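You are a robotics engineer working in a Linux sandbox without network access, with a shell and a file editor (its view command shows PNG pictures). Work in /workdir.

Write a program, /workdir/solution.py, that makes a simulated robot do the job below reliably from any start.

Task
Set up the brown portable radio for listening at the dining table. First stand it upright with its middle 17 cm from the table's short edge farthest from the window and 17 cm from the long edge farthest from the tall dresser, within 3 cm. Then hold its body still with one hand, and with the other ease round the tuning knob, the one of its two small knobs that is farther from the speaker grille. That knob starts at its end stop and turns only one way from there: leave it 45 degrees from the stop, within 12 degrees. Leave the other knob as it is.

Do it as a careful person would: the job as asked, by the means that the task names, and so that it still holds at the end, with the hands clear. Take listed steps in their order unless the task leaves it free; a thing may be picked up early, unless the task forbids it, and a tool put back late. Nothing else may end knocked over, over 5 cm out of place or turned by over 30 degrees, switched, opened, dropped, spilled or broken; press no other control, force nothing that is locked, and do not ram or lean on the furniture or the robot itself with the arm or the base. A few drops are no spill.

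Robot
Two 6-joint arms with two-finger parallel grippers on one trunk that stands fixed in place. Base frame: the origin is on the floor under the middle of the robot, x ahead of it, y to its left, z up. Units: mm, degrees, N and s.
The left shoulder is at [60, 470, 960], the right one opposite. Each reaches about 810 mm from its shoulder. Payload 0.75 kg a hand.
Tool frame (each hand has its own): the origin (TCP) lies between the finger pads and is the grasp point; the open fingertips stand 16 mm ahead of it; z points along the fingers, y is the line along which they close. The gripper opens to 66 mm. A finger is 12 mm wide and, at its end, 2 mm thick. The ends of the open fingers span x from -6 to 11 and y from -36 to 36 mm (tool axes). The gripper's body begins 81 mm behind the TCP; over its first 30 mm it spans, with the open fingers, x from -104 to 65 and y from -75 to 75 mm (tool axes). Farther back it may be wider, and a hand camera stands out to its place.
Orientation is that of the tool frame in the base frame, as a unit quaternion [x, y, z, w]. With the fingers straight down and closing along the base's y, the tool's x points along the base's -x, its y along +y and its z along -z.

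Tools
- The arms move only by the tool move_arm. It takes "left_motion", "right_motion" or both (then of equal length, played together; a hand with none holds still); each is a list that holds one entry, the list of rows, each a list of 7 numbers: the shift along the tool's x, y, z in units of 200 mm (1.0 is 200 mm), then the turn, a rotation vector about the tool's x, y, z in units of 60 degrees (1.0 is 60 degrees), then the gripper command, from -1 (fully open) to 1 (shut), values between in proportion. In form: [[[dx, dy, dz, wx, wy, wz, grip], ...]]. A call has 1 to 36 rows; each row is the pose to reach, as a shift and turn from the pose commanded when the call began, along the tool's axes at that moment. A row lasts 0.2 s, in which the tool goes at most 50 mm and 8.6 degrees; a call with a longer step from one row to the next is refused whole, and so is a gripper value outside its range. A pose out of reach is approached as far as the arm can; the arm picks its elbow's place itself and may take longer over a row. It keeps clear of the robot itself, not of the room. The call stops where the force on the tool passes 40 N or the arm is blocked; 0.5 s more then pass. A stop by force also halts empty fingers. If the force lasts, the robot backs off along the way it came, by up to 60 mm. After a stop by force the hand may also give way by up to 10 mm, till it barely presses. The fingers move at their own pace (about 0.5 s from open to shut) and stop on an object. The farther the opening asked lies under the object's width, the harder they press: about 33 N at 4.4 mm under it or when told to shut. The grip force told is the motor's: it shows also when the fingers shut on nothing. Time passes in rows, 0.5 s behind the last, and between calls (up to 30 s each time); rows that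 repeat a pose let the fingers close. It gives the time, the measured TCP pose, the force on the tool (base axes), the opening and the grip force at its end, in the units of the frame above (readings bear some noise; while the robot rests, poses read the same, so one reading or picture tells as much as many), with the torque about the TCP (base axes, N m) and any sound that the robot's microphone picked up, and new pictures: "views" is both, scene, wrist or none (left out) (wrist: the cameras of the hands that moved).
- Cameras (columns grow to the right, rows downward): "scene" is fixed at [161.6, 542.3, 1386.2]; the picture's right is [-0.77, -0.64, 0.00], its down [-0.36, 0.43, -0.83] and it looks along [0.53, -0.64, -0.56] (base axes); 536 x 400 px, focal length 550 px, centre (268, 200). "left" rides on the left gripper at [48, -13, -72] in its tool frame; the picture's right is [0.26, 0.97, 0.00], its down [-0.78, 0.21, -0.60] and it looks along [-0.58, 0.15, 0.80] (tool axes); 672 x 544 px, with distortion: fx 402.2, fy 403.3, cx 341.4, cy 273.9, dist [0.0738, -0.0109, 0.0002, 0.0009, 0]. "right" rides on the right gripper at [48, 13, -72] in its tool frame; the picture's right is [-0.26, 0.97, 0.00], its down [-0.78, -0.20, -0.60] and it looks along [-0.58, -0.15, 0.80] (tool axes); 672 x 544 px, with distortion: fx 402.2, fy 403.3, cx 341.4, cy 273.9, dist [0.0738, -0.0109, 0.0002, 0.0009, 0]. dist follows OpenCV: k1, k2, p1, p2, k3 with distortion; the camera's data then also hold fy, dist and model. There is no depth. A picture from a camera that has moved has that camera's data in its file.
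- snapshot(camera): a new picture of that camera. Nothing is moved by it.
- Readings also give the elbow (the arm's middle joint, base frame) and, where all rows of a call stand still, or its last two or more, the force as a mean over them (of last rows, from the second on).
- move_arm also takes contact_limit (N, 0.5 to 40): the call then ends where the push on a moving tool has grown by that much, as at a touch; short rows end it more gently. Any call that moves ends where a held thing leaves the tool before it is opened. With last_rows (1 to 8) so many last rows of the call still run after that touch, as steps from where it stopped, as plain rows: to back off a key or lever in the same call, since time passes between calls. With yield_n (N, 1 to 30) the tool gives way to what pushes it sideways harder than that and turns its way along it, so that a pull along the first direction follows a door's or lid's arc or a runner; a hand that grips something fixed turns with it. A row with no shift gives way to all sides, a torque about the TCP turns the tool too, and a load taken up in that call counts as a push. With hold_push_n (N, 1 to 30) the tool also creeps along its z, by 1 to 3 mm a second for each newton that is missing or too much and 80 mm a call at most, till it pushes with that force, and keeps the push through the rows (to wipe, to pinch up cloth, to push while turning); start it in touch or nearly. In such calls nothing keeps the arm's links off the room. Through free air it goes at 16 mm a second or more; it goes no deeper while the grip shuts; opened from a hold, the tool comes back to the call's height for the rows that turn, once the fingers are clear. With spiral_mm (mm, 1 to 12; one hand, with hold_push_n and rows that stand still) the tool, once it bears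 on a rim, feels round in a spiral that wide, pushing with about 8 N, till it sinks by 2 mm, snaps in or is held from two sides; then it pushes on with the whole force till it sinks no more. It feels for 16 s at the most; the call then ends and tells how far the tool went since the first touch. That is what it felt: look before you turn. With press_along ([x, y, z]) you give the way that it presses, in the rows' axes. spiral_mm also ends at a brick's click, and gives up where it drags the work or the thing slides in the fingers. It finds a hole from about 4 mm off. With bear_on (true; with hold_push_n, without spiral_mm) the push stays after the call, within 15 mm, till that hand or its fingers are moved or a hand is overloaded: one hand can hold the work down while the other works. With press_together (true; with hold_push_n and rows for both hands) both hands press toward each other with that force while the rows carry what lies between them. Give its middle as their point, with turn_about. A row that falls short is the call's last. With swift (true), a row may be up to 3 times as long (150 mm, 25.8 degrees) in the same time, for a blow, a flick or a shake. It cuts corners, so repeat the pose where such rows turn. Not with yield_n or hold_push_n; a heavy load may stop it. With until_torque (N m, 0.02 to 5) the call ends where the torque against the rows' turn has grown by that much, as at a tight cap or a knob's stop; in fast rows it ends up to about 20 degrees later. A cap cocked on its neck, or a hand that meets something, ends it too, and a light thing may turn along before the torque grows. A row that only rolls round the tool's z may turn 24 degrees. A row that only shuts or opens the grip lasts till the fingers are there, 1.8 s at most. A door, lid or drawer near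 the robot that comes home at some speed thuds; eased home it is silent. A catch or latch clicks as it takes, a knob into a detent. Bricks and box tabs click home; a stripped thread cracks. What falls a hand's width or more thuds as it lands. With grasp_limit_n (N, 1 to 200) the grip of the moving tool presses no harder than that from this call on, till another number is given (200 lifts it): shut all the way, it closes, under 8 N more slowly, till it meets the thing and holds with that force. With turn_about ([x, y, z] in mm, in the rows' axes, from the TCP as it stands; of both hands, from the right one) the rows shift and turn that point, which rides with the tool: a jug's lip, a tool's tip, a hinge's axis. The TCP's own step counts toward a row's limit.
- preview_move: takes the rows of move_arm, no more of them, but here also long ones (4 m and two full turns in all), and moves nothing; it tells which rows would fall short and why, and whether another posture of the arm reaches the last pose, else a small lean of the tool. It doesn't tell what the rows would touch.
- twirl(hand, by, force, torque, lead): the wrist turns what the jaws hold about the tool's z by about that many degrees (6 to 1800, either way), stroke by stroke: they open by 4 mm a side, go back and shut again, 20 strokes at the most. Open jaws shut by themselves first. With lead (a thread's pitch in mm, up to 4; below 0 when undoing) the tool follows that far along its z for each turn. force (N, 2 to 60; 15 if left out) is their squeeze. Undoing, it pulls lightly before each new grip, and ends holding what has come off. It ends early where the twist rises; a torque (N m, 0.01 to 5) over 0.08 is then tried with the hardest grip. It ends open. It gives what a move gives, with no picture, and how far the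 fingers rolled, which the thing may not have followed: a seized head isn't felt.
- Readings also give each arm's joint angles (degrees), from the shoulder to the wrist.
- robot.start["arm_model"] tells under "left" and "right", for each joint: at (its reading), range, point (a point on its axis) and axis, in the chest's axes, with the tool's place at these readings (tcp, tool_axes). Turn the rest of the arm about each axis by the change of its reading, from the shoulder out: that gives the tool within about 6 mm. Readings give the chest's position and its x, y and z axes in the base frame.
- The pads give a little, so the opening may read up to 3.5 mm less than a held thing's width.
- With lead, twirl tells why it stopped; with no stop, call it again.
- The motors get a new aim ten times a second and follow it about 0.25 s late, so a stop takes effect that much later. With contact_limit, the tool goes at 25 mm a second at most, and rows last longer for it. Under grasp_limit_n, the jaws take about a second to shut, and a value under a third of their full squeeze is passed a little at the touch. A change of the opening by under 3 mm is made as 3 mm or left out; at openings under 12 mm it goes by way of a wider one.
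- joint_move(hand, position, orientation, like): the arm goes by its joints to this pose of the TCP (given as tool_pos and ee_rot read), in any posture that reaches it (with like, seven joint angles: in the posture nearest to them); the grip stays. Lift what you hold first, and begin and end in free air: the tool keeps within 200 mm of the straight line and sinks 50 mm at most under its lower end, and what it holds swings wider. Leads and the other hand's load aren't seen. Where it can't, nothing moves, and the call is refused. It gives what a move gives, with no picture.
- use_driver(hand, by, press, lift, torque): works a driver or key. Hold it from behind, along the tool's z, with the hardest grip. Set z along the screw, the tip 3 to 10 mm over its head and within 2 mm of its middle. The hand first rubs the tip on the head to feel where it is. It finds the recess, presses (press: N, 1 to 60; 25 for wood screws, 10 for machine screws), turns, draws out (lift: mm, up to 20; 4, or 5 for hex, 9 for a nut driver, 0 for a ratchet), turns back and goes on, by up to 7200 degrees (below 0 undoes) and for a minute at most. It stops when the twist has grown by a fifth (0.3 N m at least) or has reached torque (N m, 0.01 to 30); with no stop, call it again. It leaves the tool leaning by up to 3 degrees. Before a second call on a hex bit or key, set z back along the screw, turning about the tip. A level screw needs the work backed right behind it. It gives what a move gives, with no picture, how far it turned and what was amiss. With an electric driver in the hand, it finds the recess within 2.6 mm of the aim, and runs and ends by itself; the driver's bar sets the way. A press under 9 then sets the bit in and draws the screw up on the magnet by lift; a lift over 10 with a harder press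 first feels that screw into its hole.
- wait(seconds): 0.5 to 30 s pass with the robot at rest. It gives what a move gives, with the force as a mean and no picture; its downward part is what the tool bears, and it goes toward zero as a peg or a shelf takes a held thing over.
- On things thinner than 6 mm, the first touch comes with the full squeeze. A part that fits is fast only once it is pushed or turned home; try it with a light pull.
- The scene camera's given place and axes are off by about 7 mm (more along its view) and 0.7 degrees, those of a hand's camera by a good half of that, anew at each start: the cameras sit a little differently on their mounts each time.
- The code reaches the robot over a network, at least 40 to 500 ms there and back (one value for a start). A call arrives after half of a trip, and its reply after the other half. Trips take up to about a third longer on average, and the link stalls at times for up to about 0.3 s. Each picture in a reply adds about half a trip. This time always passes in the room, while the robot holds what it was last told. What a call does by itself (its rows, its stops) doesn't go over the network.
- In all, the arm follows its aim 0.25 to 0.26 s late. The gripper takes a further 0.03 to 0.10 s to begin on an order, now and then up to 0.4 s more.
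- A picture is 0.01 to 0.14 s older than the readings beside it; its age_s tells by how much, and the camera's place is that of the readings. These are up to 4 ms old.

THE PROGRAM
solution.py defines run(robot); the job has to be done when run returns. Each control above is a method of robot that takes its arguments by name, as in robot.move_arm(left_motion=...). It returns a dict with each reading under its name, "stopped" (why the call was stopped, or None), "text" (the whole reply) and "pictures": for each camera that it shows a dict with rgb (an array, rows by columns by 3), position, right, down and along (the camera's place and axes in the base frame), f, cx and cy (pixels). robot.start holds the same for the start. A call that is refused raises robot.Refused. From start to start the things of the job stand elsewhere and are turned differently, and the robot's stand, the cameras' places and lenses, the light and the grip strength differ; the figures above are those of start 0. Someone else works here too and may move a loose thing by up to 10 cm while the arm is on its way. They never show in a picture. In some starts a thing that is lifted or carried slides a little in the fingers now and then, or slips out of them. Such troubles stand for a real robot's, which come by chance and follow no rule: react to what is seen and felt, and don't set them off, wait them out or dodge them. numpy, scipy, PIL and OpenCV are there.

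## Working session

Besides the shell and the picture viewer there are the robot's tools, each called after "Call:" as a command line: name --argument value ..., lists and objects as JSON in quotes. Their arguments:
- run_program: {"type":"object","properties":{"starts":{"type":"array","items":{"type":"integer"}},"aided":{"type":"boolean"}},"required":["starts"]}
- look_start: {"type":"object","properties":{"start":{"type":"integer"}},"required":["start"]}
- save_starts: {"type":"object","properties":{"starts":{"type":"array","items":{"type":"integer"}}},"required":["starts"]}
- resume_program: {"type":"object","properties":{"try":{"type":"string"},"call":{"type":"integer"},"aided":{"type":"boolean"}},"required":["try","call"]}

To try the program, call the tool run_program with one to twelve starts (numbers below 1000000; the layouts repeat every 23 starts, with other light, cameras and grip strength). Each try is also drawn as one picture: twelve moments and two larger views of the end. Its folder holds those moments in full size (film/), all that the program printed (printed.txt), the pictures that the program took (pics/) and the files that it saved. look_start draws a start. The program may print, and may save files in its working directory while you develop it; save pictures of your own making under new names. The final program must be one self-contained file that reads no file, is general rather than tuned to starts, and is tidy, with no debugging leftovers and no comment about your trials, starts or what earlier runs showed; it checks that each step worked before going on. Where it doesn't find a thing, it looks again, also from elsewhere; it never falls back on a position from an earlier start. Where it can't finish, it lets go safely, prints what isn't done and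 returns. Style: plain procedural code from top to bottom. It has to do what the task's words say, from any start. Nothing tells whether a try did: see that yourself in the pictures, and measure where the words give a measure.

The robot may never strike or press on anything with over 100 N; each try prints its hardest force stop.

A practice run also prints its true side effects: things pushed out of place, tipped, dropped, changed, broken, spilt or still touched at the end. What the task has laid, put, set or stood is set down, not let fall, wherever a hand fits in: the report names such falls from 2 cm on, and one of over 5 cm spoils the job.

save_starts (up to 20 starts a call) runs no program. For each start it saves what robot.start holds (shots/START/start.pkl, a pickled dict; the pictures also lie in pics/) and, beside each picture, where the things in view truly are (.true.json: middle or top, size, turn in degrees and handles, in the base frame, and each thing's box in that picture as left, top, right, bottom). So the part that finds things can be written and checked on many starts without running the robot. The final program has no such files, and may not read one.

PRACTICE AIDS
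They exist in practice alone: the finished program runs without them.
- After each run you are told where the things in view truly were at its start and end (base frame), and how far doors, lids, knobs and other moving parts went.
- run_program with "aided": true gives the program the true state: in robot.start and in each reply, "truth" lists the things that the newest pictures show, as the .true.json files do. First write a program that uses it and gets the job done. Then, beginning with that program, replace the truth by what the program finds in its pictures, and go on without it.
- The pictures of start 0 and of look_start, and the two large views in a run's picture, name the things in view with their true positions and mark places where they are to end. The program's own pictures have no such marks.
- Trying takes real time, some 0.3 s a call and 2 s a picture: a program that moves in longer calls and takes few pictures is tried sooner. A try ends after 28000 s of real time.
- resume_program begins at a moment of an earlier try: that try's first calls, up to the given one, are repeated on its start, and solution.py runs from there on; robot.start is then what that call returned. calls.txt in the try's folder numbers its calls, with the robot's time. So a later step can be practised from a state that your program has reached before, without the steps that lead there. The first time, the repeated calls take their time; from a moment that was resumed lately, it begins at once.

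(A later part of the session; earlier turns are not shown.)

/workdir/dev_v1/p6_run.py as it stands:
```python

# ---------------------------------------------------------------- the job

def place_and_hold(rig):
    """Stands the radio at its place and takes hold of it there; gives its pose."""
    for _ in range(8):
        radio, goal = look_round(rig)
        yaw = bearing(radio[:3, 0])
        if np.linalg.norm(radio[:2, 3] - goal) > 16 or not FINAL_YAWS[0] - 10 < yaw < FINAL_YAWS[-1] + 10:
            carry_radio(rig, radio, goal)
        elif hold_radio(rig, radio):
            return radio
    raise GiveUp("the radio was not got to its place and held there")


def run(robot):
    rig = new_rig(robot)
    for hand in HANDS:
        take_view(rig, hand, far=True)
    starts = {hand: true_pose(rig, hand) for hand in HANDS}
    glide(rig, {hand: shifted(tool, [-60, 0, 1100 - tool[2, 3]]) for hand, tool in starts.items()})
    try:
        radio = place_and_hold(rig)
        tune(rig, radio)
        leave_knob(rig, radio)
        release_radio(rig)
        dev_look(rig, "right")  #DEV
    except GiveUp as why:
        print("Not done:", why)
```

```bash
cd /workdir && cat dev/p2_table.py dev/p3_arm.py
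```

```text
# ---------------------------------------------------------------- finding the table's corner

def table_top(view, camera, radio, points):
    """How much like wood the picture is at points of the table's plane, and whether they show."""
    shows = view["free"].copy()
    box = carry_points(radio, grid([-65, 50], [-137, 137], [0, HANDLE_Z + 10]))
    hull = cv2.convexHull(project(view, camera, box).clip(-5000, 5000).astype(np.int32))
    cv2.fillConvexPoly(shows, hull, 0)
    pixels = project(view, camera, points.reshape(-1, 3)).reshape(points.shape[:-1] + (2,))
    return sample(view["wood"], pixels), sample(shows, pixels).astype(np.float32)


def corner_search(sights, radio):
    """The corner that best parts wood from floor. Its x and y axes run along the table's edges."""
    cell = 5.0
    ticks = np.arange(-560, 400, cell)
    plane = np.c_[grid(ticks, ticks), np.zeros(len(ticks) ** 2)]
    best = (-np.inf, None)
    for yaw in np.arange(-75, -14, 2.5):
        frame = upright(radio[:3, 3], yaw)
        points = carry_points(frame, plane).reshape(len(ticks), len(ticks), 3)
        edges = np.zeros((2,) + points.shape[:2])
        for view, camera in sights:
            wood, shows = table_top(view, camera, radio, points)
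            for k, (w, s) in enumerate(((wood, shows), (wood.T, shows.T))):
                inside, outside = (np.median([np.roll(w, -n * way, 1) for n in (1, 2, 3, 5, 7)], 0)
                                   for way in (1, -1))
                step = np.tanh((inside - outside) / 0.5) * s * np.roll(s, 5, 1) * np.roll(s, -5, 1)
                total = np.cumsum(step[::-1], 0)[::-1]
                total[:-90] -= total[90:]
                total[15:] -= np.maximum(np.cumsum(step, 0)[15:] - np.cumsum(step, 0)[:-15], 0)
                edges[k] += total.T if k else total
        score = np.sqrt(np.maximum(edges, 0)).sum(0) * (ticks[:, None] < -20) * (ticks < -20)
        i, j = np.unravel_index(np.argmax(score), score.shape)
        if score[i, j] > best[0]:
            best = (score[i, j], upright(points[i, j], yaw))
    return best[1]


def find_corner(sights, radio):
    """The table's near corner from (view, camera pose) pairs, or None if an edge is not clear."""
    corner = corner_search(sights, radio)
    lengths = np.arange(15, 450, 8.0)
    for reach in (16, 10, 6):
        offsets = np.arange(-reach - 8, reach + 8.1)
        slopes, misses, weights, counts = [], [], [], np.zeros(2)
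        for view, camera in sights:
            for k, (along, inward) in enumerate(((X, Y), (Y, X))):
                eye = (inverse(corner) @ camera)[:3, 3]
                rim = max(-eye @ inward, 0) * TABLE_RIM / (eye[2] + TABLE_RIM)
                lines = lengths[:, None, None] * along + (offsets[:, None] - rim) * inward
                wood, shows = table_top(view, camera, radio, carry_points(corner, lines))
                wood = cv2.blur(wood, (1, 3))
                sums = cv2.blur(wood, (7, 1))
                steps = sums[:, 12:-4] - sums[:, 4:-12]
                miss, height = strongest(offsets[8:-8], steps, reach)
                good = (shows.min(1) > 0) & (height > 0.12)
                counts[k] += np.sum(good & (np.abs(miss) < 5))
                slopes.append(np.c_[np.tile(inward[:2], (len(lengths), 1)), lengths * (1 - 2 * k)])
                misses.append(miss)
                weights.append(good * np.minimum(height / 0.5, 1) / (1 + (miss / reach) ** 2)
                               / (1 + (rim / 4) ** 2))
        slope, miss, weight = (np.concatenate(part) for part in (slopes, misses, weights))
        step = np.linalg.solve(slope.T * weight @ slope + np.diag([1, 1, 1e4]), slope.T @ (weight * miss))
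        corner = corner @ pose(turn(Z, np.degrees(step[2])), [step[0], step[1], 0])
    return corner if counts.min() >= 15 else None


def middle(radio):
    return ahead_of(radio, 90)[:3, 3]


def level(radio):
    """The nearest pose in which the radio stands upright on the table."""
    return upright(middle(radio), bearing(radio[:3, 1]) - 90)


# ---------------------------------------------------------------- the arms

def wrist(tool):
    return tool[..., :3, 3] - HAND_LENGTH * tool[..., :3, 2]


def from_wrist(axes, place):
    return pose(axes, place + HAND_LENGTH * axes[:, 2])


def arm_angles(hand, tool):
    """The arm's bearing, the upper arm's rise and the elbow's bend for a pose of the tool."""
    x, y, z = np.moveaxis(wrist(tool) - SHOULDER[hand], -1, 0)
    cosine = (x * x + y * y + z * z - UPPER_ARM ** 2 - FOREARM ** 2) / (2 * UPPER_ARM * FOREARM)
    bend = np.arccos(np.clip(cosine, -1, 1))
    rise = np.arctan2(z, np.hypot(x, y)) + np.arctan2(np.sin(bend), UPPER_ARM / FOREARM + np.cos(bend))
    return np.degrees(np.stack([np.arctan2(y, x), rise, bend], -1))


def forearm(hand, angles):
    """The pose of the forearm's end, with x along the forearm."""
    upper = turn(Z, angles[..., 0]) @ turn(Y, -angles[..., 1])
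    axes = upper @ turn(Y, angles[..., 2])
    return pose(axes, SHOULDER[hand] + UPPER_ARM * upper[..., 0] + FOREARM * axes[..., 0])


def wrist_angles(hand, tool):
    """How far the hand is bent down from the forearm, and how far that bend is rolled aside."""
    pointing = (inverse(forearm(hand, arm_angles(hand, tool))) @ tool)[..., :3, 2]
    return np.degrees([np.arccos(pointing[..., 0]), np.arctan2(pointing[..., 1], -pointing[..., 2])])


def strain(hand, tools):
    """How awkward poses are: the arm near full stretch, the hand in line with the forearm, or
    the forearm rolled far round."""
    elbow, (bend, roll) = arm_angles(hand, tools)[..., 2], wrist_angles(hand, tools)
    return ((np.maximum(58 - elbow, 0) ** 2 + np.maximum(27 - bend, 0) ** 2) / 4
            + np.maximum(np.abs(roll) - 50, 0))


# ---------------------------------------------------------------- moving the arms

def new_rig(robot):
    """All that is known about the robot: its readings, commands, cameras and the hands' errors."""
    rig = {"robot": robot, "now": robot.start, "opening": dict.fromkeys(HANDS, WIDE_OPEN),
           "mounts": {}, "watchers": {}, "errors": dict.fromkeys(HANDS, NO_ERROR)}
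    rig["aims"] = {hand: read_pose(rig, hand) for hand in HANDS}
    return rig


def read_pose(rig, hand):
    axes = Rotation.from_quat(rig["now"][hand + "_ee_rot"]).as_matrix()
    return pose(axes, rig["now"][hand + "_tool_pos"])


def true_pose(rig, hand):
    """Where the hand is, by its reading and the error that its last look has shown."""
    (lean, offset), reading = rig["errors"][hand], read_pose(rig, hand)
    return from_wrist(lean @ reading[:3, :3], wrist(reading) + offset)


def reading_for(rig, hand, tool):
    lean, offset = rig["errors"][hand]
    return from_wrist(lean.T @ tool[:3, :3], wrist(tool) - offset)


def lead_of(rig, hand):
    """By how much the command is ahead of each of the arm's three angles."""
    return arm_angles(hand, rig["aims"][hand]) - arm_angles(hand, read_pose(rig, hand))


def arm_torques(rig, hand):
    """With how many N m the motors drive each of the arm's three angles, friction included."""
    place, force = wrist(read_pose(rig, hand)), np.array(rig["now"][hand + "_ft_force"])
    across = unit(np.cross(place - SHOULDER[hand], Z))
    levers = place - [SHOULDER[hand], SHOULDER[hand], rig["now"][hand + "_elbow"]]
    return (np.cross(force, levers) * [Z, across, -across]).sum(1) / 1000


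def moving_leads(rig, hand, tool):
    """The leads that overcome each joint's friction near that pose, upward and downward."""
    stretch = np.linalg.norm((wrist(tool) - SHOULDER[hand])[:2])
    more = (FRICTION * [1, 0.3 + stretch / 750, 1] - arm_torques(rig, hand)) / STIFFNESS
    return lead_of(rig, hand) + [np.maximum(more[0], 0), np.minimum(more[1], 0)]


def send(rig, aims, **options):
    """Commands each hand through its list of poses; tells why the call was stopped, if it was."""
    for hand, path in aims.items():
        steps = inverse(rig["aims"][hand]) @ np.array(path)
        grip = np.full(len(steps), 1 - 2 * rig["opening"][hand] / WIDE_OPEN)
        rows = np.c_[steps[:, :3, 3] / 200, rotation_vector(steps[:, :3, :3]) / 60, grip]
        options[hand + "_motion"] = [rows.round(6).tolist()]
    rig["now"] = rig["robot"].move_arm(**options)
    for hand, path in aims.items():
        rig["aims"][hand] = read_pose(rig, hand) if rig["now"]["stopped"] else path[-1]
    return rig["now"]["stopped"]


def play(rig, paths, push=None, **options):
    """Runs the hands through true poses; tells why the call was stopped, if it was.

    Friction holds a joint until its command leads it far enough, so each joint is led the way
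    that it has to go. Where a hand bears on something, push changes its leads instead.
    """
    aims = {}
    for hand, path in paths.items():
        tools = np.array([read_pose(rig, hand)] * 3 + [reading_for(rig, hand, tool) for tool in path])
        angles, leads, way = arm_angles(hand, tools), [lead_of(rig, hand)], np.zeros(3)
        for row in range(1, len(tools)):
            if push is None:
                ahead = angles[min(row + 4, len(tools) - 1)] - angles[row - 1]
                way = np.where(np.abs(ahead) > 0.15, np.sign(ahead), way)
                change = np.select([way > 0, way < 0], moving_leads(rig, hand, tools[row]) - leads[-1])
            else:
                change = np.divide(push, len(tools) - 1)
            leads.append(leads[-1] + np.clip(change, -1.1, 1.1))
        forearms, on_forearm = forearm(hand, angles + leads), inverse(forearm(hand, angles)) @ tools
        twist = inverse(forearms[0]) @ rig["aims"][hand] @ inverse(on_forearm[0])
        aims[hand] = (forearms @ twist @ on_forearm)[1:]
    stopped = send(rig, aims, **options)
    dev_move(rig, paths)  #DEV
    return stopped


def glide(rig, goals, pace=1.0, push=None):
    """Moves the hands straight to their goals, with a soft start and end."""
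    starts = {hand: true_pose(rig, hand) for hand in goals}
    rows = max(np.max(np.divide(apart(starts[hand], goals[hand]), (21, 4))) for hand in goals)
    shares = np.linspace(0, 1, max(int(np.ceil(rows / pace)), 2) + 1)[1:]
    shares -= np.sin(2 * np.pi * shares) / (4 * np.pi)
    for part in np.array_split(shares, len(shares) // 34 + 1):
        paths = {hand: [between(starts[hand], goals[hand], share) for share in part] for hand in goals}
        stopped = play(rig, paths, push)
        if stopped:
            return stopped
    return None


def reach(rig, goals, pace=1.0, within=10.0, tries=4):
    """Glides to the goals and corrects what is missing; tells whether the hands got there."""
    for _ in range(tries):
        if glide(rig, goals, pace):
            return False
        if all(apart(true_pose(rig, hand), goal)[0] < within for hand, goal in goals.items()):
            return True
    return all(apart(true_pose(rig, hand), goal)[0] < within + 4 for hand, goal in goals.items())


def hoist(rig, hand, target, torque=HOLDING_TORQUE):
    """Moves a loaded hand like a crane: the shoulder only holds, and the elbow sets the height."""
    angles, wanted = arm_angles(hand, read_pose(rig, hand)), reading_for(rig, hand, target)
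    height = wrist(wanted)[2] - SHOULDER[hand][2] - UPPER_ARM * np.sin(np.radians(angles[1]))
    angles[0] = arm_angles(hand, wanted)[0]
    angles[2] = angles[1] - np.degrees(np.arcsin(np.clip(height / FOREARM, -1, 1)))
    push = np.clip(0.8 * (torque - arm_torques(rig, hand)[1]) / STIFFNESS[1], -2, 2)
    target = shifted(target, forearm(hand, angles)[:3, 3] - wrist(wanted))
    return glide(rig, {hand: target}, 0.3, [0, push, 0])


def bear(rig, hand, torques):
    """Leans on what the hand touches with these torques; tells whether they were reached."""
    for tries_left in range(6, -1, -1):
        push = (torques - arm_torques(rig, hand)) / STIFFNESS
        if np.abs(push).max() < 0.5 or not tries_left:
            return np.abs(push).max() < 1
        play(rig, {hand: [true_pose(rig, hand)] * 2}, np.clip(push, -1.5, 1.5))


def set_opening(rig, hand, opening, **options):
    rig["opening"][hand] = opening
    send(rig, {hand: [rig["aims"][hand]] * 2}, **options)
    dev_move(rig, {hand: [true_pose(rig, hand)]})  #DEV
    return rig["now"][hand + "_finger_gap"]


def swing_to(rig, hand, tool, turned_over):
    """Goes by the joints, with the wrist turned over or not; tells whether that was possible."""
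    reading = reading_for(rig, hand, tool)
    (swing, rise, elbow), (bend, roll) = arm_angles(hand, reading), wrist_angles(hand, reading)
    if turned_over:
        bend, roll = -bend, roll % 360 - 180
    like = np.array([-SIDE[hand] * swing, 90 - rise, 0, elbow, roll, bend, -roll]).tolist()
    dev("like", np.array(like))  #DEV
    orientation = Rotation.from_matrix(reading[:3, :3]).as_quat()
    try:
        rig["now"] = rig["robot"].joint_move(hand=hand, position=reading[:3, 3].tolist(),
                                             orientation=orientation.tolist(), like=like)
    except rig["robot"].Refused as why:
        dev("refused", why)  #DEV
        return False
    rig["aims"][hand] = read_pose(rig, hand) if rig["now"]["stopped"] else reading
    dev_move(rig, {hand: [tool]})  #DEV
    return not rig["now"]["stopped"]


# ---------------------------------------------------------------- looking

def take_view(rig, camera, far=False):
    """A new picture. Far views with open fingers also serve to find the camera's true mount."""
    view = make_view(rig["robot"].snapshot(camera=camera)["pictures"][camera])
    if camera in HANDS:
        tool, gap = read_pose(rig, camera), rig["now"][camera + "_finger_gap"]
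        view["mount"] = learn_mount(rig, camera, view, inverse(tool) @ view["camera"],
                                    far and gap > WIDE_OPEN - 1)
        view["camera"] = true_pose(rig, camera) @ view["mount"]
        hide_fingers(view, view["mount"], gap)
    return view


def learn_mount(rig, hand, view, nominal, usable):
    known = rig["mounts"].setdefault(hand, {"mount": nominal, "quality": 0.0, "cues": []})
    if usable and (len(known["cues"]) < 2 or known["quality"] < 0.93):
        known["cues"].append(view["cues"])
        mount, quality = fit_mount(view, np.mean(known["cues"], 0), nominal)
        if quality > known["quality"] - 0.05:
            known.update(mount=mount, quality=quality)
        dev("mount", hand, len(known["cues"]), quality, mount[:3, 3] - nominal[:3, 3])  #DEV
    return known["mount"]


def place_hand(rig, hand, view, fit, radio):
    """Learns how far the hand is from its reading, from where its camera sees the radio."""
    tool, reading = radio @ fit["camera"] @ inverse(view["mount"]), read_pose(rig, hand)
    rig["errors"][hand] = tool[:3, :3] @ reading[:3, :3].T, wrist(tool) - wrist(reading)


def sight_radio(rig, hand, radio, far=False):
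    """Sets the hand right by the radio. Gives its view and fit, or None if the radio has gone."""
    view = take_view(rig, hand, far)
    fit = refind_radio(view, radio)
    jump = apart(true_pose(rig, hand), radio @ fit["camera"] @ inverse(view["mount"]))
    dev_fit("sight", hand, view, fit, radio, jump)  #DEV
    if not fit["sure"] or jump[0] > 40 or jump[1] > 10:
        return None
    place_hand(rig, hand, view, fit, radio)
    return view, fit
```

```bash
cd /workdir && cat dev/p4_place.py
```

```text
# ---------------------------------------------------------------- surveying the table

def lookout_pose(hand, lookout):
    ahead, aside, height, inward, raised = lookout
    axes = turn(Z, -inward * SIDE[hand]) @ turn(Y, -raised) @ FINGERS_DOWN
    return pose(axes, [ahead, aside * SIDE[hand], height])


def locate(views, fits):
    """The radio's pose that best agrees with where the cameras are, or None if they disagree."""
    def misses(guess):
        result = []
        for camera, fit in fits.items():
            seen, given = upright(guess, guess[2]) @ fit["camera"], views[camera]["camera"]
            place_spread, turn_spread = (14, 1) if camera == "scene" else (9, 3)
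            result += [*(seen - given)[:2, 3] / place_spread,
                       rotation_vector(seen[:3, :3] @ given[:3, :3].T)[2] / turn_spread]
        return result

    first = level(next(iter(fits.values()))["radio"])
    best = least_squares(misses, [*first[:2, 3], bearing(first[:3, 0])])
    dev("locate", best.fun)  #DEV
    return upright(best.x, best.x[2]) if np.abs(best.fun).max() < 4 else None


def look_round(rig):
    """Finds the radio and where it is to stand, from one pair of lookouts after the other."""
    rig["errors"], rig["opening"] = dict.fromkeys(HANDS, NO_ERROR), dict.fromkeys(HANDS, WIDE_OPEN)
    for lookout in 2 * LOOKOUTS:
        glide(rig, {hand: lookout_pose(hand, lookout) for hand in HANDS})
        views = {camera: take_view(rig, camera, far=True) for camera in ("scene",) + HANDS}
        fits = {camera: search_radio(view, 1.0 if camera == "scene" else 3.5)
                for camera, view in views.items()}
        for camera in fits: dev_fit("search", camera, views[camera], fits[camera], np.eye(4))  #DEV
        fits = {camera: fit for camera, fit in fits.items() if fit["sure"]}
        radio = locate(views, fits) if any(hand in fits for hand in HANDS) else None
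        if radio is None:
            continue
        cameras = {camera: radio @ fit["camera"] for camera, fit in fits.items()}
        corner = find_corner([(views[camera], cameras[camera]) for camera in fits], radio)
        if corner is None:
            dev("no corner")  #DEV
            continue
        for hand in set(HANDS) & set(fits):
            place_hand(rig, hand, views[hand], fits[hand], radio)
        rig["watchers"] = cameras
        goal = carry_points(corner, np.array([[FROM_EDGES, FROM_EDGES, 0]]))[0, :2]
        dev("survey", radio[:2, 3], bearing(radio[:3, 0]), "goal", goal, "corner yaw", bearing(corner[:3, 0]), "off", radio[:2, 3] - goal)  #DEV
        return radio, goal
    raise GiveUp("the radio and the table's corner were not both found")


def watch(rig, busy, radio):
    """The radio's pose as a camera that has stood still sees it, or None if none sees it.

    One picture tells distances poorly, so the radio is taken to be at its expected height.
    """
    for camera in sorted(set(rig["watchers"]) - {busy}):
        view = take_view(rig, camera)
        view["camera"] = rig["watchers"][camera]
        fit = refind_radio(view, radio)
        if not fit["sure"]:
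            fit = search_radio(view, 1.0)
        dev_fit("watch", camera, view, fit, radio)  #DEV
        if fit["sure"]:
            seen, expected = middle(fit["radio"]), middle(radio)
            ray = seen - view["camera"][:3, 3]
            return shifted(fit["radio"], ray * (expected[2] - seen[2]) / ray[2])
    return None


def has_moved(rig, busy, radio):
    seen = watch(rig, busy, radio)
    return seen is not None and np.any(np.greater(apart(level(seen), radio), (9, 5)))


def hangs_askew(rig, busy, radio):
    seen = watch(rig, busy, radio)
    return seen is not None and seen[2, 2] < np.cos(np.radians(8))


# ---------------------------------------------------------------- taking the radio by its handle

def handle_grip(hand, forward, sideways):
    """The tool's pose on the middle of the handle, leaning in from the front and from the side.

    Slanted fingers bear nearer their tips, so they keep back a little for the radio to hang level.
    """
    side = SIDE[hand]
    axes = turn(Y, -forward) @ turn(X, -sideways * side) @ turn(Z, -90 * side) @ FINGERS_DOWN
    return pose(axes, HANDLE_Z * Z + np.multiply.outer(0.17 * sideways * side, Y) - axes @ HANDLE_IN_FINGERS)


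def looking_pose(rig, hand, radio, grip):
    """An easy pose, turned little from the grip, in which the hand's camera sees the radio's front."""
    mount, choices = rig["mounts"][hand]["mount"], []
    ray = grip[:3, :3] @ mount[:3, :3] @ unit(np.array([0, -0.25, 1]))
    for aside in range(5, 61, 5):
        eye = turn(Z, -aside * SIDE[hand]) @ [-230, 0, 340]
        wanted = unit([-43, -10, 100] - eye)
        axes = turn(unit(np.cross(ray, wanted)), np.degrees(np.arccos(ray @ wanted))) @ grip[:3, :3]
        tool = radio @ pose(axes, eye - axes @ mount[:3, 3])
        choices.append((strain(hand, tool) + abs(aside - 35), aside, tool))
    dev("looking", min(choices)[:2])  #DEV
    return min(choices)[2]


def reach_handle(rig, hand, radio, grip):
    """Takes a close look at the radio and brings the open fingers round its handle.

    Gives False, with the hand clear of it, if the radio is no longer where it was.
    """
    if not reach(rig, {hand: looking_pose(rig, hand, radio, grip)}, within=25):
        return False
    if not sight_radio(rig, hand, radio, far=True):
        return False
    rig["opening"][hand] = HANDLE_OPENING
    hover = ahead_of(radio @ grip, -45)
    if (reach(rig, {hand: shifted(hover, 25 * Z)}, within=25) and reach(rig, {hand: hover}, 0.5, 4)
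            and not has_moved(rig, hand, radio)
            and reach(rig, {hand: shifted(radio @ grip, 1.5 * Z)}, 0.3, 2.5, 3)
            and not has_moved(rig, hand, radio)):
        return True
    let_go(rig, hand)
    return False


def let_go(rig, hand):
    """Takes the strain out of the arm, so that the hand does not jump, then opens and draws back."""
    bear(rig, hand, np.zeros(3))
    dev_look(rig, "scene")  #DEV
    set_opening(rig, hand, HANDLE_OPENING)
    clear = shifted(ahead_of(true_pose(rig, hand), -55), 4 * Z)
    glide(rig, {hand: clear}, 0.4)
    glide(rig, {hand: shifted(clear, [-30, 0, 60])})


# ---------------------------------------------------------------- carrying the radio

def swing_costs(starts, ends):
    """What it costs to carry the radio from each start to each end, by hand and grip.

    Under the radio's weight the shoulder cannot draw the arm in, so the wrist has to keep its
    distance from the shoulder: the radio comes nearer by turning round the wrist.
    """
    costs = []
    for hand in HANDS:
        tools = [poses[:, None] @ handle_grip(hand, *GRIP_LEANS.T) for poses in (starts, ends)]
        radii = [np.linalg.norm((wrist(t) - SHOULDER[hand])[..., :2], axis=-1) for t in tools]
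        costs.append(np.maximum(strain(hand, tools[0])[:, None], strain(hand, tools[1]))
                     + 4 * np.abs(radii[0][:, None] - radii[1]) + np.abs(GRIP_LEANS) @ [0.5, 0.5])
    return np.stack(costs, 2)


def plan_carry(radio, goal):
    """The hand, its grip and where it sets the radio down: at the goal, or else on the way."""
    ends, liking = upright(goal, FINAL_YAWS), 0.7 * np.abs(FINAL_YAWS - 22)
    costs = swing_costs(radio[None], ends)[0] + liking[:, None, None]
    if costs.min() > 110:
        ways = grid(np.arange(-20, 101, 20), np.arange(-100, 101, 20), np.arange(-20, 51, 10))
        ways = ways[np.abs(ways[:, 1]) < ways[:, 0] + 21]
        halts = upright(goal + ways[:, :2], ways[:, 2])
        onward = (swing_costs(halts, ends).min((2, 3)) + liking).min(1)
        first = swing_costs(radio[None], halts)[0] + onward[:, None, None]
        if first.min() < costs.min():
            ends, costs = halts, first
    end, hand, grip = np.unravel_index(np.argmin(costs), costs.shape)
    dev("plan", costs.min(), HANDS[hand], GRIP_LEANS[grip], ends[end][:2, 3], bearing(ends[end][:3, 0]))  #DEV
    if costs.min() > 450:
        raise GiveUp("the radio's handle is out of reach")
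    return HANDS[hand], handle_grip(HANDS[hand], *GRIP_LEANS[grip]), ends[end]


def holds_handle(rig, hand):
    return 4 < rig["now"][hand + "_finger_gap"] < 18


def lower_radio(rig, hand, held):
    """Lowers the radio in short steps until it touches the table or all but does."""
    if not holds_handle(rig, hand):
        rig["now"] = rig["robot"].wait(seconds=0.5)
    for _ in range(7):
        above = true_pose(rig, hand)[2, 3] - held[2, 3]
        if above < 3 or arm_torques(rig, hand)[2] > 0.4 or not holds_handle(rig, hand):
            return
        if hoist(rig, hand, shifted(held, (above - 4) * Z), HOLDING_TORQUE - 1):
            return


def carry_radio(rig, radio, goal):
    """Takes the radio by its handle, low over the table, toward the goal.

    If it slips, hangs askew or touches the table on the way, it is set down where it is.
    """
    hand, grip, end = plan_carry(radio, goal)
    if not reach_handle(rig, hand, radio, grip):
        return
    set_opening(rig, hand, 0.0)
    grip = inverse(radio) @ true_pose(rig, hand)
    legs = int(np.ceil(np.max(np.divide(apart(radio, end), (25, 8)))))
    stations = [(0, 4), (0, 10), (0, LIFT - 3)] + [(share, LIFT) for share in np.linspace(0, 1, legs + 1)]
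    place = radio
    for share, height in stations:
        if not holds_handle(rig, hand):
            break
        place = between(radio, end, share)
        if hoist(rig, hand, shifted(place @ grip, height * Z)):
            break
        if share > 0 and (arm_torques(rig, hand)[2] > 0.8
                          or hangs_askew(rig, hand, true_pose(rig, hand) @ inverse(grip))):
            dev("askew")  #DEV
            break
    lower_radio(rig, hand, place @ grip)
    let_go(rig, hand)
```

```bash
cd /workdir && cat dev/p5_knob.py dev/p6_run.py dev/dev.py; cat tmp/n.sh
```

```text
# ---------------------------------------------------------------- holding the radio

def hold_radio(rig, radio):
    """The left hand grips the handle and presses its fingertips on the body; tells if it does."""
    leans = np.arange(20, 51, 5)
    grips = shifted(handle_grip("left", 0, leans), HOLD_ASIDE * Y)
    grip = grips[np.argmin(strain("left", radio @ grips) + leans / 2)]
    if not reach_handle(rig, "left", radio, grip):
        return False
    set_opening(rig, "left", 17.0)
    pressing = radio @ ahead_of(grip, (HOLD_Z - grip[2, 3]) / grip[2, 2])
    glide(rig, {"left": pressing}, 0.2)
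    presses = bear(rig, "left", PRESSING_TORQUES)
    set_opening(rig, "left", 0.0)
    dev_look(rig, "scene")  #DEV
    dev("hold", true_pose(rig, "left")[:3, 3] - pressing[:3, 3], presses)  #DEV
    if presses and holds_handle(rig, "left") and apart(true_pose(rig, "left"), pressing)[0] < 14:
        return True
    let_go(rig, "left")
    return False


# ---------------------------------------------------------------- turning the knob

def knob_pose(roll, back):
    """The right hand, rolled about the tuning knob's axis and so far back from its grip on it."""
    axes = turn(X, roll) @ turn(Y, -64) @ FINGERS_DOWN
    return pose(axes, TUNING_KNOB + (2.5 - back) * X - axes @ KNOB_IN_FINGERS)


def pointer_angle(view, fit):
    """How far clockwise from upright the tuning knob's white mark stands, or None if it is unclear."""
    lines = grid(np.arange(-180, 180, 1.0), np.arange(-0.8, 0.81, 0.2))
    marks = grid([-0.4], [-2.4, -0.6, 0.6, 2.4], np.linspace(5.3, 10.8, 8))
    points = TUNING_KNOB + (marks + lines[:, 1, None, None] * Y) @ np.swapaxes(turn(X, lines[:, 0]), 1, 2)
    pixels = project(view, fit["camera"], points.reshape(-1, 3)).reshape(len(lines), -1, 2)
    light = sample(view["light"].mean(2), pixels).reshape(len(lines), 4, -1)
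    ridge = (light[:, 1:3].min(1) - light[:, ::3].max(1)).mean(1)
    best = ridge > 0.93 * ridge.max()
    dev("pointer", ridge.max(), lines[np.argmax(ridge)])  #DEV
    if ridge.max() < 0.3:
        return None
    return np.degrees(np.angle(np.exp(1j * np.radians(lines[best, 0])).sum()))


def read_knob(rig, radio):
    """Looks at the tuning knob from a little way off and gives its mark's angle, or None."""
    for back in (65, 85, 50):
        reach(rig, {"right": radio @ knob_pose(0, back)}, 0.6, 6, 3)
        seen = sight_radio(rig, "right", radio)
        angle = pointer_angle(*seen) if seen else None
        if angle is not None:
            return angle
    return None


def come_before_knob(rig, radio):
    """Brings the right hand before the radio with its wrist turned over, which the knob needs."""
    for back, above in ((130, 220), (100, 200), (130, 110)):
        if swing_to(rig, "right", radio @ shifted(knob_pose(0, back), above * Z), True):
            break
    else:
        return False
    for back, above in ((130, 100), (130, 60), (100, 60)):
        if glide(rig, {"right": radio @ shifted(knob_pose(0, back), above * Z)}):
            break
        if sight_radio(rig, "right", radio, far=True):
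            return True
    return False


def twist_knob(rig, radio, by):
    """Pinches the tuning knob, eases it round by that much and lets it go; tells if it had it."""
    rig["opening"]["right"], pinched = KNOB_OPENING, False
    for back in (45, 30):
        reach(rig, {"right": radio @ knob_pose(-by / 2, back)}, 0.5, 2.5, 4)
        sight_radio(rig, "right", radio)
    if reach(rig, {"right": radio @ knob_pose(-by / 2, 0)}, 0.25, 2, 3):
        dev_look(rig, "right")  #DEV
        pinched = abs(set_opening(rig, "right", 0.0) - 2 * KNOB_RADIUS) < 6
        if pinched:
            axis = radio @ pose(np.eye(3), TUNING_KNOB)
            pinch = inverse(axis) @ true_pose(rig, "right")
            rolls = np.linspace(0, by, int(abs(by) / 2) + 2)[1:]
            play(rig, {"right": axis @ pose(turn(X, rolls), np.zeros(3)) @ pinch}, until_torque=KNOB_TORQUE)
            dev_look(rig, "right", "scene")  #DEV
        set_opening(rig, "right", KNOB_OPENING)
    glide(rig, {"right": shifted(true_pose(rig, "right"), -35 * radio[:3, 0])}, 0.3)
    return pinched


def tune(rig, radio, knob):
    """Turns the tuning knob away from its stop; tells whether its mark shows the whole turn.

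    knob keeps the mark's angle at the stop and the way that the knob turns, clockwise at first.
    """
    pinched = False
    for attempts_left in range(5, -1, -1):
        angle = read_knob(rig, radio)
        if angle is None:
            return False
        turned = (angle - knob.setdefault("stop", angle) + 180) % 360 - 180
        dev("turned", turned)  #DEV
        if pinched and abs(turned) < 5:
            knob["way"] = -knob["way"]
        missing = knob["way"] * KNOB_TURN - turned
        if abs(missing) < 5 or not attempts_left or not holds_handle(rig, "left"):
            return abs(missing) < 8
        pinched = twist_knob(rig, radio, np.clip(missing, -50, 50))


def leave_knob(rig, radio):
    """Takes the right hand back to its lookout, with its wrist as it was."""
    if rig["now"]["right_joint angles"][5] < 0:
        glide(rig, {"right": radio @ shifted(knob_pose(0, 130), 60 * Z)}, 0.6)
        glide(rig, {"right": radio @ shifted(knob_pose(0, 130), 220 * Z)})
        swing_to(rig, "right", lookout_pose("right", LOOKOUTS[0]), False)

# ---------------------------------------------------------------- the job

def do_job(rig):
    """Looks and does the next step, until the radio stands at its place with its knob turned."""
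    knob, tuned = {"way": 1}, False
    for _ in range(14):
        radio, goal = look_round(rig)
        miss, yaw = np.linalg.norm(radio[:2, 3] - goal), bearing(radio[:3, 0])
        if tuned and miss < 24:
            return miss
        if miss > 16 or not FINAL_YAWS[0] - 10 < yaw < FINAL_YAWS[-1] + 10:
            carry_radio(rig, radio, goal)
        elif hold_radio(rig, radio):
            tuned = come_before_knob(rig, radio) and tune(rig, radio, knob)
            leave_knob(rig, radio)
            let_go(rig, "left")
    raise GiveUp("the radio is %.0f mm from its place, and its tuning knob is %s"
                 % (miss, "turned" if tuned else "not set"))


def run(robot):
    rig = new_rig(robot)
    for hand in HANDS:
        take_view(rig, hand, far=True)
    starts = {hand: true_pose(rig, hand) for hand in HANDS}
    try:
        glide(rig, {hand: shifted(tool, [-60, 0, 1100 - tool[2, 3]]) for hand, tool in starts.items()})
        miss = do_job(rig)
        print("Done: the radio stands %.0f mm from its place, with its tuning knob turned." % miss)
    except (GiveUp, robot.Refused) as why:
        print("Not done:", why)
        for hand in ("right", "left"):
            if rig["opening"][hand] < HANDLE_OPENING:
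                let_go(rig, hand)

# ---- development only
import pickle, sys
DEV = {"log": [], "text": open("notes.txt", "w"), "truth": {}, "calls": 0, "t": 0}
np.set_printoptions(precision=1, suppress=True, linewidth=250)


def dev(*things):
    out = [("%.2f" % t if isinstance(t, (float, np.floating)) else str(np.array(t, float)) if isinstance(t, tuple) else str(t)) for t in things]
    print("[%d %.1f]" % (DEV["calls"], DEV["t"]), *out, file=DEV["text"], flush=True)


def dev_move(rig, paths):
    r = rig["now"]
    names = [f.f_code.co_name for f in (sys._getframe(k) for k in range(1, 5)) if f.f_code.co_name != "dev_move"]
    names = [n for n in names if n not in ("play", "glide")][:2]
    for hand, path in paths.items():
        tool = true_pose(rig, hand)
        dev(" ", "<".join(names), hand[0], "n=%d" % len(path), tool[:3, 3].round(), "err", tool[:3, 3] - path[-1][:3, 3],
            "%.1f" % apart(tool, path[-1])[1], "tau", arm_torques(rig, hand), "F%.0f" % np.linalg.norm(r[hand + "_ft_force"]), "lead", lead_of(rig, hand), "gap %.0f" % r[hand + "_finger_gap"],
            "q", np.delete(r[hand + "_joint angles"], 2).round().astype(int).tolist(), r["stopped"] or "",
            [l for l in r["text"].split("\n") if not l.startswith(("t:", "left_", "right_", "chest", "left joints", "right joints", "stops so far"))] or "")


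def dev_fit(tag, cam, view, fit, radio, *more):
    seen = inverse(radio) @ fit["radio"]
    dev(tag, cam, "sure" if fit["sure"] else "UNSURE", fit["front"], fit["front_share"], fit["share"], "seen off", carry_points(seen, 90 * Z[None])[0] - 90 * Z, rotation_vector(seen[:3, :3]), *more)
    if DEV["log"]:
        DEV["log"][-1].update(fit={k: v for k, v in fit.items()}, mount=view.get("mount"), tag=tag, radio=radio, camera=view["camera"])


class Logged:
    def __init__(self, robot):
        self.robot, self.Refused, self.start = robot, robot.Refused, robot.start
        self.now = robot.start
        self.keep(robot.start, "start")

    def keep(self, r, name):
        DEV["t"] = r.get("t", DEV["t"])
        if "left_tool_pos" in r:
            self.now = r
        for t in r.get("truth") or []:
            DEV["truth"][t["name"]] = t
        if r.get("truth") and r.get("pictures"):
            T = {t["name"]: t for t in r["truth"]}
            if "radio" in T:
                dev("   truth", T["radio"]["centre"], T["radio"]["yaw"] + 90, T["radio"]["tilt"], T["radio"]["foot_top_z"][0], T["radio"]["handles"][0], [T[k]["now"] for k in ("radio tuning knob", "radio volume knob") if k in T])
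        if r.get("pictures"):
            DEV["log"].append(dict(tag=name, call=DEV["calls"], r={k: v for k, v in self.now.items() if k != "pictures"}, pictures=r["pictures"], truth=dict(DEV["truth"])))
        return r

    def __getattr__(self, name):
        def call(**kw):
            DEV["calls"] += 1
            return self.keep(getattr(self.robot, name)(**kw), name)
        return call


def dev_look(rig, *cams):
    for cam in cams:
        rig["robot"].snapshot(camera=cam)
        DEV["log"][-1]["tag"] = "dev"


plain_run = run


def run(robot):
    try:
        plain_run(Logged(robot))
    finally:
        pickle.dump(DEV["log"], open("log.pkl", "wb"))
#!/bin/bash
sed -e 's/place_and_hold/P/g; s/carry_radio/C/g; s/\.0\b//g; s/  */ /g; s/\[ /[/g; s/ \]/]/g; s/, / /g; s/^\[\([0-9]*\) [0-9.]*\]/\1/' $1/notes.txt | cut -c1-${2:-200}
```

```bash
cd /workdir && ls -d */ | head -50; ls tries 2>/dev/null | tail -20; cat tmp/hops.py
```

```text
__pycache__/
dev/
dev_v1/
pics/
runs/
shots/
start0/
tmp/
import sys,re
for d in sys.argv[1:]:
    print('==',d)
    out=None; last=None
    for l in open(d+'/notes.txt'):
        l=re.sub(r'\s+',' ',l)
        c=int(l[1:].split()[0])
        if ' plan ' in l:
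            if out: print(out)
            out='%3d '%c+l.split('plan')[1].strip()[:60]+' |'; last=None
        elif out is not None:
            if 'look_round' in l: print(out); out=None
            elif ' truth ' in l and last in('hoist','relax'):
                m=re.search(r'truth \[.*?\] (\S+) (\S+) (\S+) \[.*?, .*?, (.*?)\]',l); out+=' %s(t%s z%d h%d)'%(last[0],m[2],float(m[3])-760,float(m[4])-944); last=None
            elif 'hoist' in l: last='hoist'
            elif 'bear' in l: last='relax'
            if out and 'stopped' in l: out+=' STOP:'+l.split('stopped')[1][:60]
```

```bash
cd /workdir && ls runs | tail -30; d=$(ls -d runs/015*/* 2>/dev/null | head -20); echo "$d"
```

```text
005_start4
006_start4
007_start4
008_start4
009_start3
010_start3
011_start4
012_start0
013_start2
013_start4
014_start0
014_start1
014_start10
014_start11
014_start12
014_start15
014_start17
014_start6
015_start11
015_start13
015_start14
015_start16
015_start19
015_start2
015_start3
015_start5
015_start6
015_start7
015_start8
015_start9
runs/015_start11/calls.txt
runs/015_start11/film
runs/015_start11/film.png
runs/015_start11/log.pkl
runs/015_start11/notes.txt
runs/015_start11/pics
runs/015_start11/printed.txt
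runs/015_start11/solution.py
runs/015_start13/calls.txt
runs/015_start13/film
runs/015_start13/film.png
runs/015_start13/log.pkl
runs/015_start13/notes.txt
runs/015_start13/pics
runs/015_start13/printed.txt
runs/015_start13/solution.py
runs/015_start14/calls.txt
runs/015_start14/film
runs/015_start14/film.png
runs/015_start14/log.pkl
```

```bash
cd /workdir && tmp/n.sh runs/015_start8 230 | awk '/twist_knob|turned|pointer|truth|leave_knob/' | tail -50
```

```text
0 truth [523 237 856] 0.00 0 760.00 [523 237 944] [0 0]
1 truth [523 237 856] 0.00 0 760.00 [523 237 944] [0 0]
2 truth [523 237 856] 0.00 0 760.00 [523 237 944] [0 0]
5 truth [523 237 856] 0.00 0 760.00 [523 237 944] [0]
6 truth [523 237 856] 0.00 0 760.00 [523 237 944] [0]
7 truth [523 237 856] 0.00 0 760.00 [523 237 944] [0]
9 truth [523 237 856] 0.00 0 760.00 [523 237 944] [0 0]
12 truth [523 237 856] 0.00 0 760.00 [523 237 944] [0 0]
14 truth [523 237 856] 0.00 0 760.00 [523 237 944] [0 0]
21 truth [527 216 877] 3.00 3 774.00 [524 212 964] [0 0]
23 truth [519 194 873] 6.00 3 769.00 [518 189 960] [0 0]
25 truth [515 171 873] 9.00 4 768.00 [513 165 961] [0 0]
27 truth [511 149 874] 13.00 3 770.00 [510 144 962] [0 0]
29 truth [500 127 873] 16.00 4 769.00 [500 121 961] [0 0]
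31 truth [493 107 875] 19.00 4 770.00 [493 101 963] [0 0]
43 truth [494 114 857] 19.00 2 760.00 [496 115 945] [0 0]
48 truth [491 113 856] 19.00 0 760.00 [491 113 944] [0]
49 truth [491 113 856] 19.00 0 760.00 [491 113 944] [0]
50 truth [491 113 856] 19.00 0 760.00 [491 113 944] [0]
52 truth [491 113 856] 19.00 0 760.00 [491 113 944] [0 0]
55 truth [491 113 856] 19.00 0 760.00 [491 113 944] [0 0]
59 truth [491 113 856] 19.00 0 760.00 [491 113 944] [0 0]
64 truth [491 113 856] 19.00 0 760.00 [491 113 944] [0 0]
67 truth [491 113 856] 19.00 0 760.00 [491 113 944] [0 -0]
69 truth [491 113 856] 19.00 0 760.00 [491 113 944] [0 0]
69 pointer 1.28 [0. -0.4]
69 turned 0.00
74 truth [491 113 856] 19.00 0 760.00 [491 113 944] [0 0]
76 truth [491 113 856] 19.00 0 760.00 [491 113 944] [0 0]
78 truth [491 113 856] 19.00 0 760.00 [491 113 944] [0 0]
79 set_opening<twist_knob r n=1 [471. 6. 823.] err [0. 0. 0.] 0 tau [-1.2 -2.1 -1.9] F18 lead [-0.2 0.5 -0.6] gap 27 q [62 52 79 86 -45 -81] 
80 twist_knob<tune r n=23 [475. -4. 820.] err [1.3 -3.9 -4.2] 0.9 tau [-0.7 4.1 1.] F18 lead [0.1 3.1 -0.1] gap 27 q [55 45 94 45 -30 -4] 
81 truth [491 113 856] 19.00 0 760.00 [491 113 944] [46.6 0]
82 truth [491 113 856] 19.00 0 760.00 [491 113 944] [46.6 0]
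83 set_opening<twist_knob r n=1 [475. -4. 820.] err [0. 0. 0.] 0 tau [-0. -0.1 -0.9] F5 lead [0.1 3. -0.1] gap 39 q [55 45 94 45 -30 -4] 
84 twist_knob r n=6 [442. -10. 838.] err [0.1 5.7 18.3] 1.8 tau [0.9 3.7 1.9] F19 lead [0.1 2.7 0.4] gap 39 q [58 40 102 44 -34 -1] 
86 truth [491 113 856] 19.00 0 760.00 [491 113 944] [39.5 0]
86 pointer 1.25 [40. -0.8]
86 turned 40.50
87 leave_knob r n=7 [350. -42. 888.] err [0.2 -0.1 4.1] 0.8 tau [0.8 3.1 1.6] F16 lead [0.2 2. -0.4] gap 39 q [71 27 113 79 -44 -45] 
88 leave_knob r n=8 [349. -41. 1044.] err [-1.5 0.2 0.] 0.3 tau [0.3 2.9 -2.5] F9 lead [-0.1 2. -1.1] gap 39 q [72 9 103 108 -46 -85] 
89 swing_to<leave_knob r n=1 [161. -217. 1141.] err [0.9 2.7 -9.3] 1.4 tau [0.3 2.1 -2.3] F8 lead [0.1 0.9 -0.9] gap 39 q [71 -24 100 -3 92 16] 
94 truth [490 114 856] 19.00 0 760.00 [490 114 944] [39.5 0]
99 truth [490 114 856] 19.00 0 760.00 [490 114 944] [39.5]
100 truth [490 114 856] 19.00 0 760.00 [490 114 944] [39.5]
101 truth [490 114 856] 19.00 0 760.00 [490 114 944] [39.5]
```

```bash
cd /workdir && tmp/n.sh runs/015_start19 230 | awk '/twist_knob|turned|pointer|truth|leave_knob|sight/' | tail -50
```

```text
5 truth [384 69 856] 0.00 0 760.00 [384 69 944] [0 0]
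6 truth [384 69 856] 0.00 0 760.00 [384 69 944] [0 0]
7 truth [384 69 856] 0.00 0 760.00 [384 69 944] [0 0]
9 truth [384 69 856] 0.00 0 760.00 [384 69 944] [0 0]
9 sight right sure 109 0.85 0.73 seen off [-7.5 15.3 1.1] [1.7 -0.8 2.4] [7.9 3.1]
12 truth [384 69 856] 0.00 0 760.00 [384 69 944] [0 0]
15 truth [384 69 856] 0.00 0 760.00 [384 69 944] [0 0]
22 truth [409 81 877] 7.00 1 779.00 [411 80 965] [-0 -0]
24 truth [431 82 879] 13.00 1 781.00 [433 82 967] [0 0]
26 truth [454 85 884] 20.00 4 778.00 [454 79 971] [0 0]
28 truth [469 80 884] 26.00 4 779.00 [469 75 971] [0 0]
37 truth [463 76 859] 27.00 2 759.00 [461 74 947] [0 0]
42 truth [466 79 856] 27.00 0 760.00 [466 79 944] [0]
43 truth [466 79 856] 27.00 0 760.00 [466 79 944] [0]
44 truth [466 79 856] 27.00 0 760.00 [466 79 944] [0]
46 truth [466 79 856] 27.00 0 760.00 [466 79 944] [0 0]
46 sight left sure 93 0.82 0.78 seen off [-5.3 -1.6 0.7] [0.9 -0.2 0.5] [9. 1.]
49 truth [466 79 856] 27.00 0 760.00 [466 79 944] [0 0]
51 truth [466 79 856] 27.00 0 760.00 [466 79 944] [0 0]
58 truth [468 80 856] 27.00 1 760.00 [469 80 944] [0 0]
61 truth [467 80 856] 27.00 1 760.00 [468 80 944] [0 0]
61 sight right UNSURE 37 1.00 0.83 seen off [-26.7 44.5 -0.6] [1.8 0.5 6.3] [25.9 6.6]
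63 truth [467 80 856] 27.00 1 760.00 [468 80 944] [0 0]
63 sight right sure 47 0.87 0.90 seen off [-29.2 46.6 -2.1] [1.9 0.6 7.] [28.1 7.3]
65 truth [467 80 856] 27.00 1 760.00 [468 80 944] [0 0]
65 sight right sure 65 0.94 0.82 seen off [-3.3 2. -1.3] [0.5 -0.1 -0.1] [4.7 0.5]
65 pointer 1.04 [-1. -0.6]
65 turned 0.00
68 truth [467 80 856] 27.00 1 760.00 [468 80 944] [0 0]
68 sight right sure 51 0.98 0.86 seen off [-0.7 -0.3 3.2] [-0.3 -1.3 0.4] [1.8 1.4]
71 truth [467 80 856] 27.00 1 760.00 [468 80 944] [0 0]
71 sight right sure 43 0.88 0.88 seen off [1. -0.4 -0.1] [0. 0.1 -0.9] [1.1 0.9]
73 truth [467 80 856] 27.00 1 760.00 [468 80 944] [0 0.1]
74 set_opening<twist_knob r n=1 [469. -23. 822.] err [0. 0. 0.] 0 tau [-1.2 -2.6 -3.8] F26 lead [-0.3 0.4 -0.5] gap 27 q [62 45 95 64 -44 -64] 
75 twist_knob<tune r n=23 [469. -29. 818.] err [-2.1 -1.5 -3.9] 0.9 tau [0.3 4.7 2.5] F25 lead [-0.2 2.9 0.3] gap 27 q [54 41 105 20 -35 12] 
76 truth [467 79 856] 27.00 0 760.00 [467 79 944] [45.7 0.1]
77 truth [467 79 856] 27.00 0 760.00 [467 79 944] [45.7 0.1]
78 set_opening<twist_knob r n=1 [470. -29. 820.] err [0. 0. 0.] 0 tau [-0.1 3.4 1.9] F18 lead [-0.1 2.7 0.1] gap 39 q [54 41 105 20 -35 12] 
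79 twist_knob r n=6 [439. -44. 823.] err [0.7 0.5 2.4] 0.4 tau [0.4 3.7 1.8] F18 lead [0.1 2.5 0.2] gap 39 q [56 38 113 21 -40 12] 
81 truth [467 79 856] 27.00 0 760.00 [467 79 944] [45.8 0.1]
81 sight right sure 49 0.91 0.82 seen off [-2.2 0.6 -3.3] [0.2 0.6 0.4] [3. 0.8]
81 pointer 1.18 [48. -0.8]
81 turned 48.53
82 leave_knob r n=8 [354. -85. 886.] err [0.1 -0.1 2.] 0.5 tau [0.1 3.5 1.4] F16 lead [-0. 2.4 0.2] gap 39 q [70 20 127 55 -44 -29] 
83 leave_knob r n=8 [353. -87. 1044.] err [-1.6 -2. 0.9] 0.3 tau [-0.6 2.8 -2.2] F9 lead [-0.1 1.9 -0.8] gap 39 q [70 -2 118 95 -35 -79] 
84 swing_to<leave_knob r n=1 [160. -216. 1139.] err [-0.1 3.6 -11.] 1.7 tau [0.2 2.5 -2.7] F9 lead [0.1 1.2 -1.] gap 39 q [78 -25 101 -7 89 19] 
87 truth [466 79 856] 27.00 0 760.00 [466 79 944] [45.8 0]
92 truth [466 79 856] 27.00 0 760.00 [466 79 944] [45.8]
93 truth [466 79 856] 27.00 0 760.00 [466 79 944] [45.8]
94 truth [466 79 856] 27.00 0 760.00 [466 79 944] [45.8]
```

```bash
cd /workdir && grep -n -E "^ *(79|80|81|83|84)\b" runs/015_start8/calls.txt | cut -c1-400; grep -E "^\[(77|78|79|80|83|84) " runs/015_start8/notes.txt | cut -c1-400
```

```text
79:79 122.0 s move_arm
80:80 127.7 s move_arm
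81:81 127.9 s snapshot
83:83 130.5 s move_arm
84:84 132.8 s move_arm
[77 120.2]   reach r n=6 [471.   5. 822.] err [-1.   0.3 -0.6] 0.4 tau [-0.6 -2.  -2. ] F18 lead [-0.2  0.4 -0.8] gap 39 q [62, 52, 80, 86, -45, -80]  
[78 120.2]    truth [491.0, 113.0, 856.0] 19.00 0 760.00 [491.0, 113.0, 944.0] [0.0, 0.0]
[79 122.0]   set_opening<twist_knob r n=1 [471.   6. 823.] err [0. 0. 0.] 0.0 tau [-1.2 -2.1 -1.9] F18 lead [-0.2  0.5 -0.6] gap 27 q [62, 52, 79, 86, -45, -81]  
[80 127.7]   twist_knob<tune r n=23 [475.  -4. 820.] err [ 1.3 -3.9 -4.2] 0.9 tau [-0.7  4.1  1. ] F18 lead [ 0.1  3.1 -0.1] gap 27 q [55, 45, 94, 45, -30, -4]  
[83 130.5]   set_opening<twist_knob r n=1 [475.  -4. 820.] err [0. 0. 0.] 0.0 tau [-0.  -0.1 -0.9] F5 lead [ 0.1  3.  -0.1] gap 39 q [55, 45, 94, 45, -30, -4]  
[84 132.8]   twist_knob r n=6 [442. -10. 838.] err [ 0.1  5.7 18.3] 1.8 tau [0.9 3.7 1.9] F19 lead [0.1 2.7 0.4] gap 39 q [58, 40, 102, 44, -34, -1]  
```

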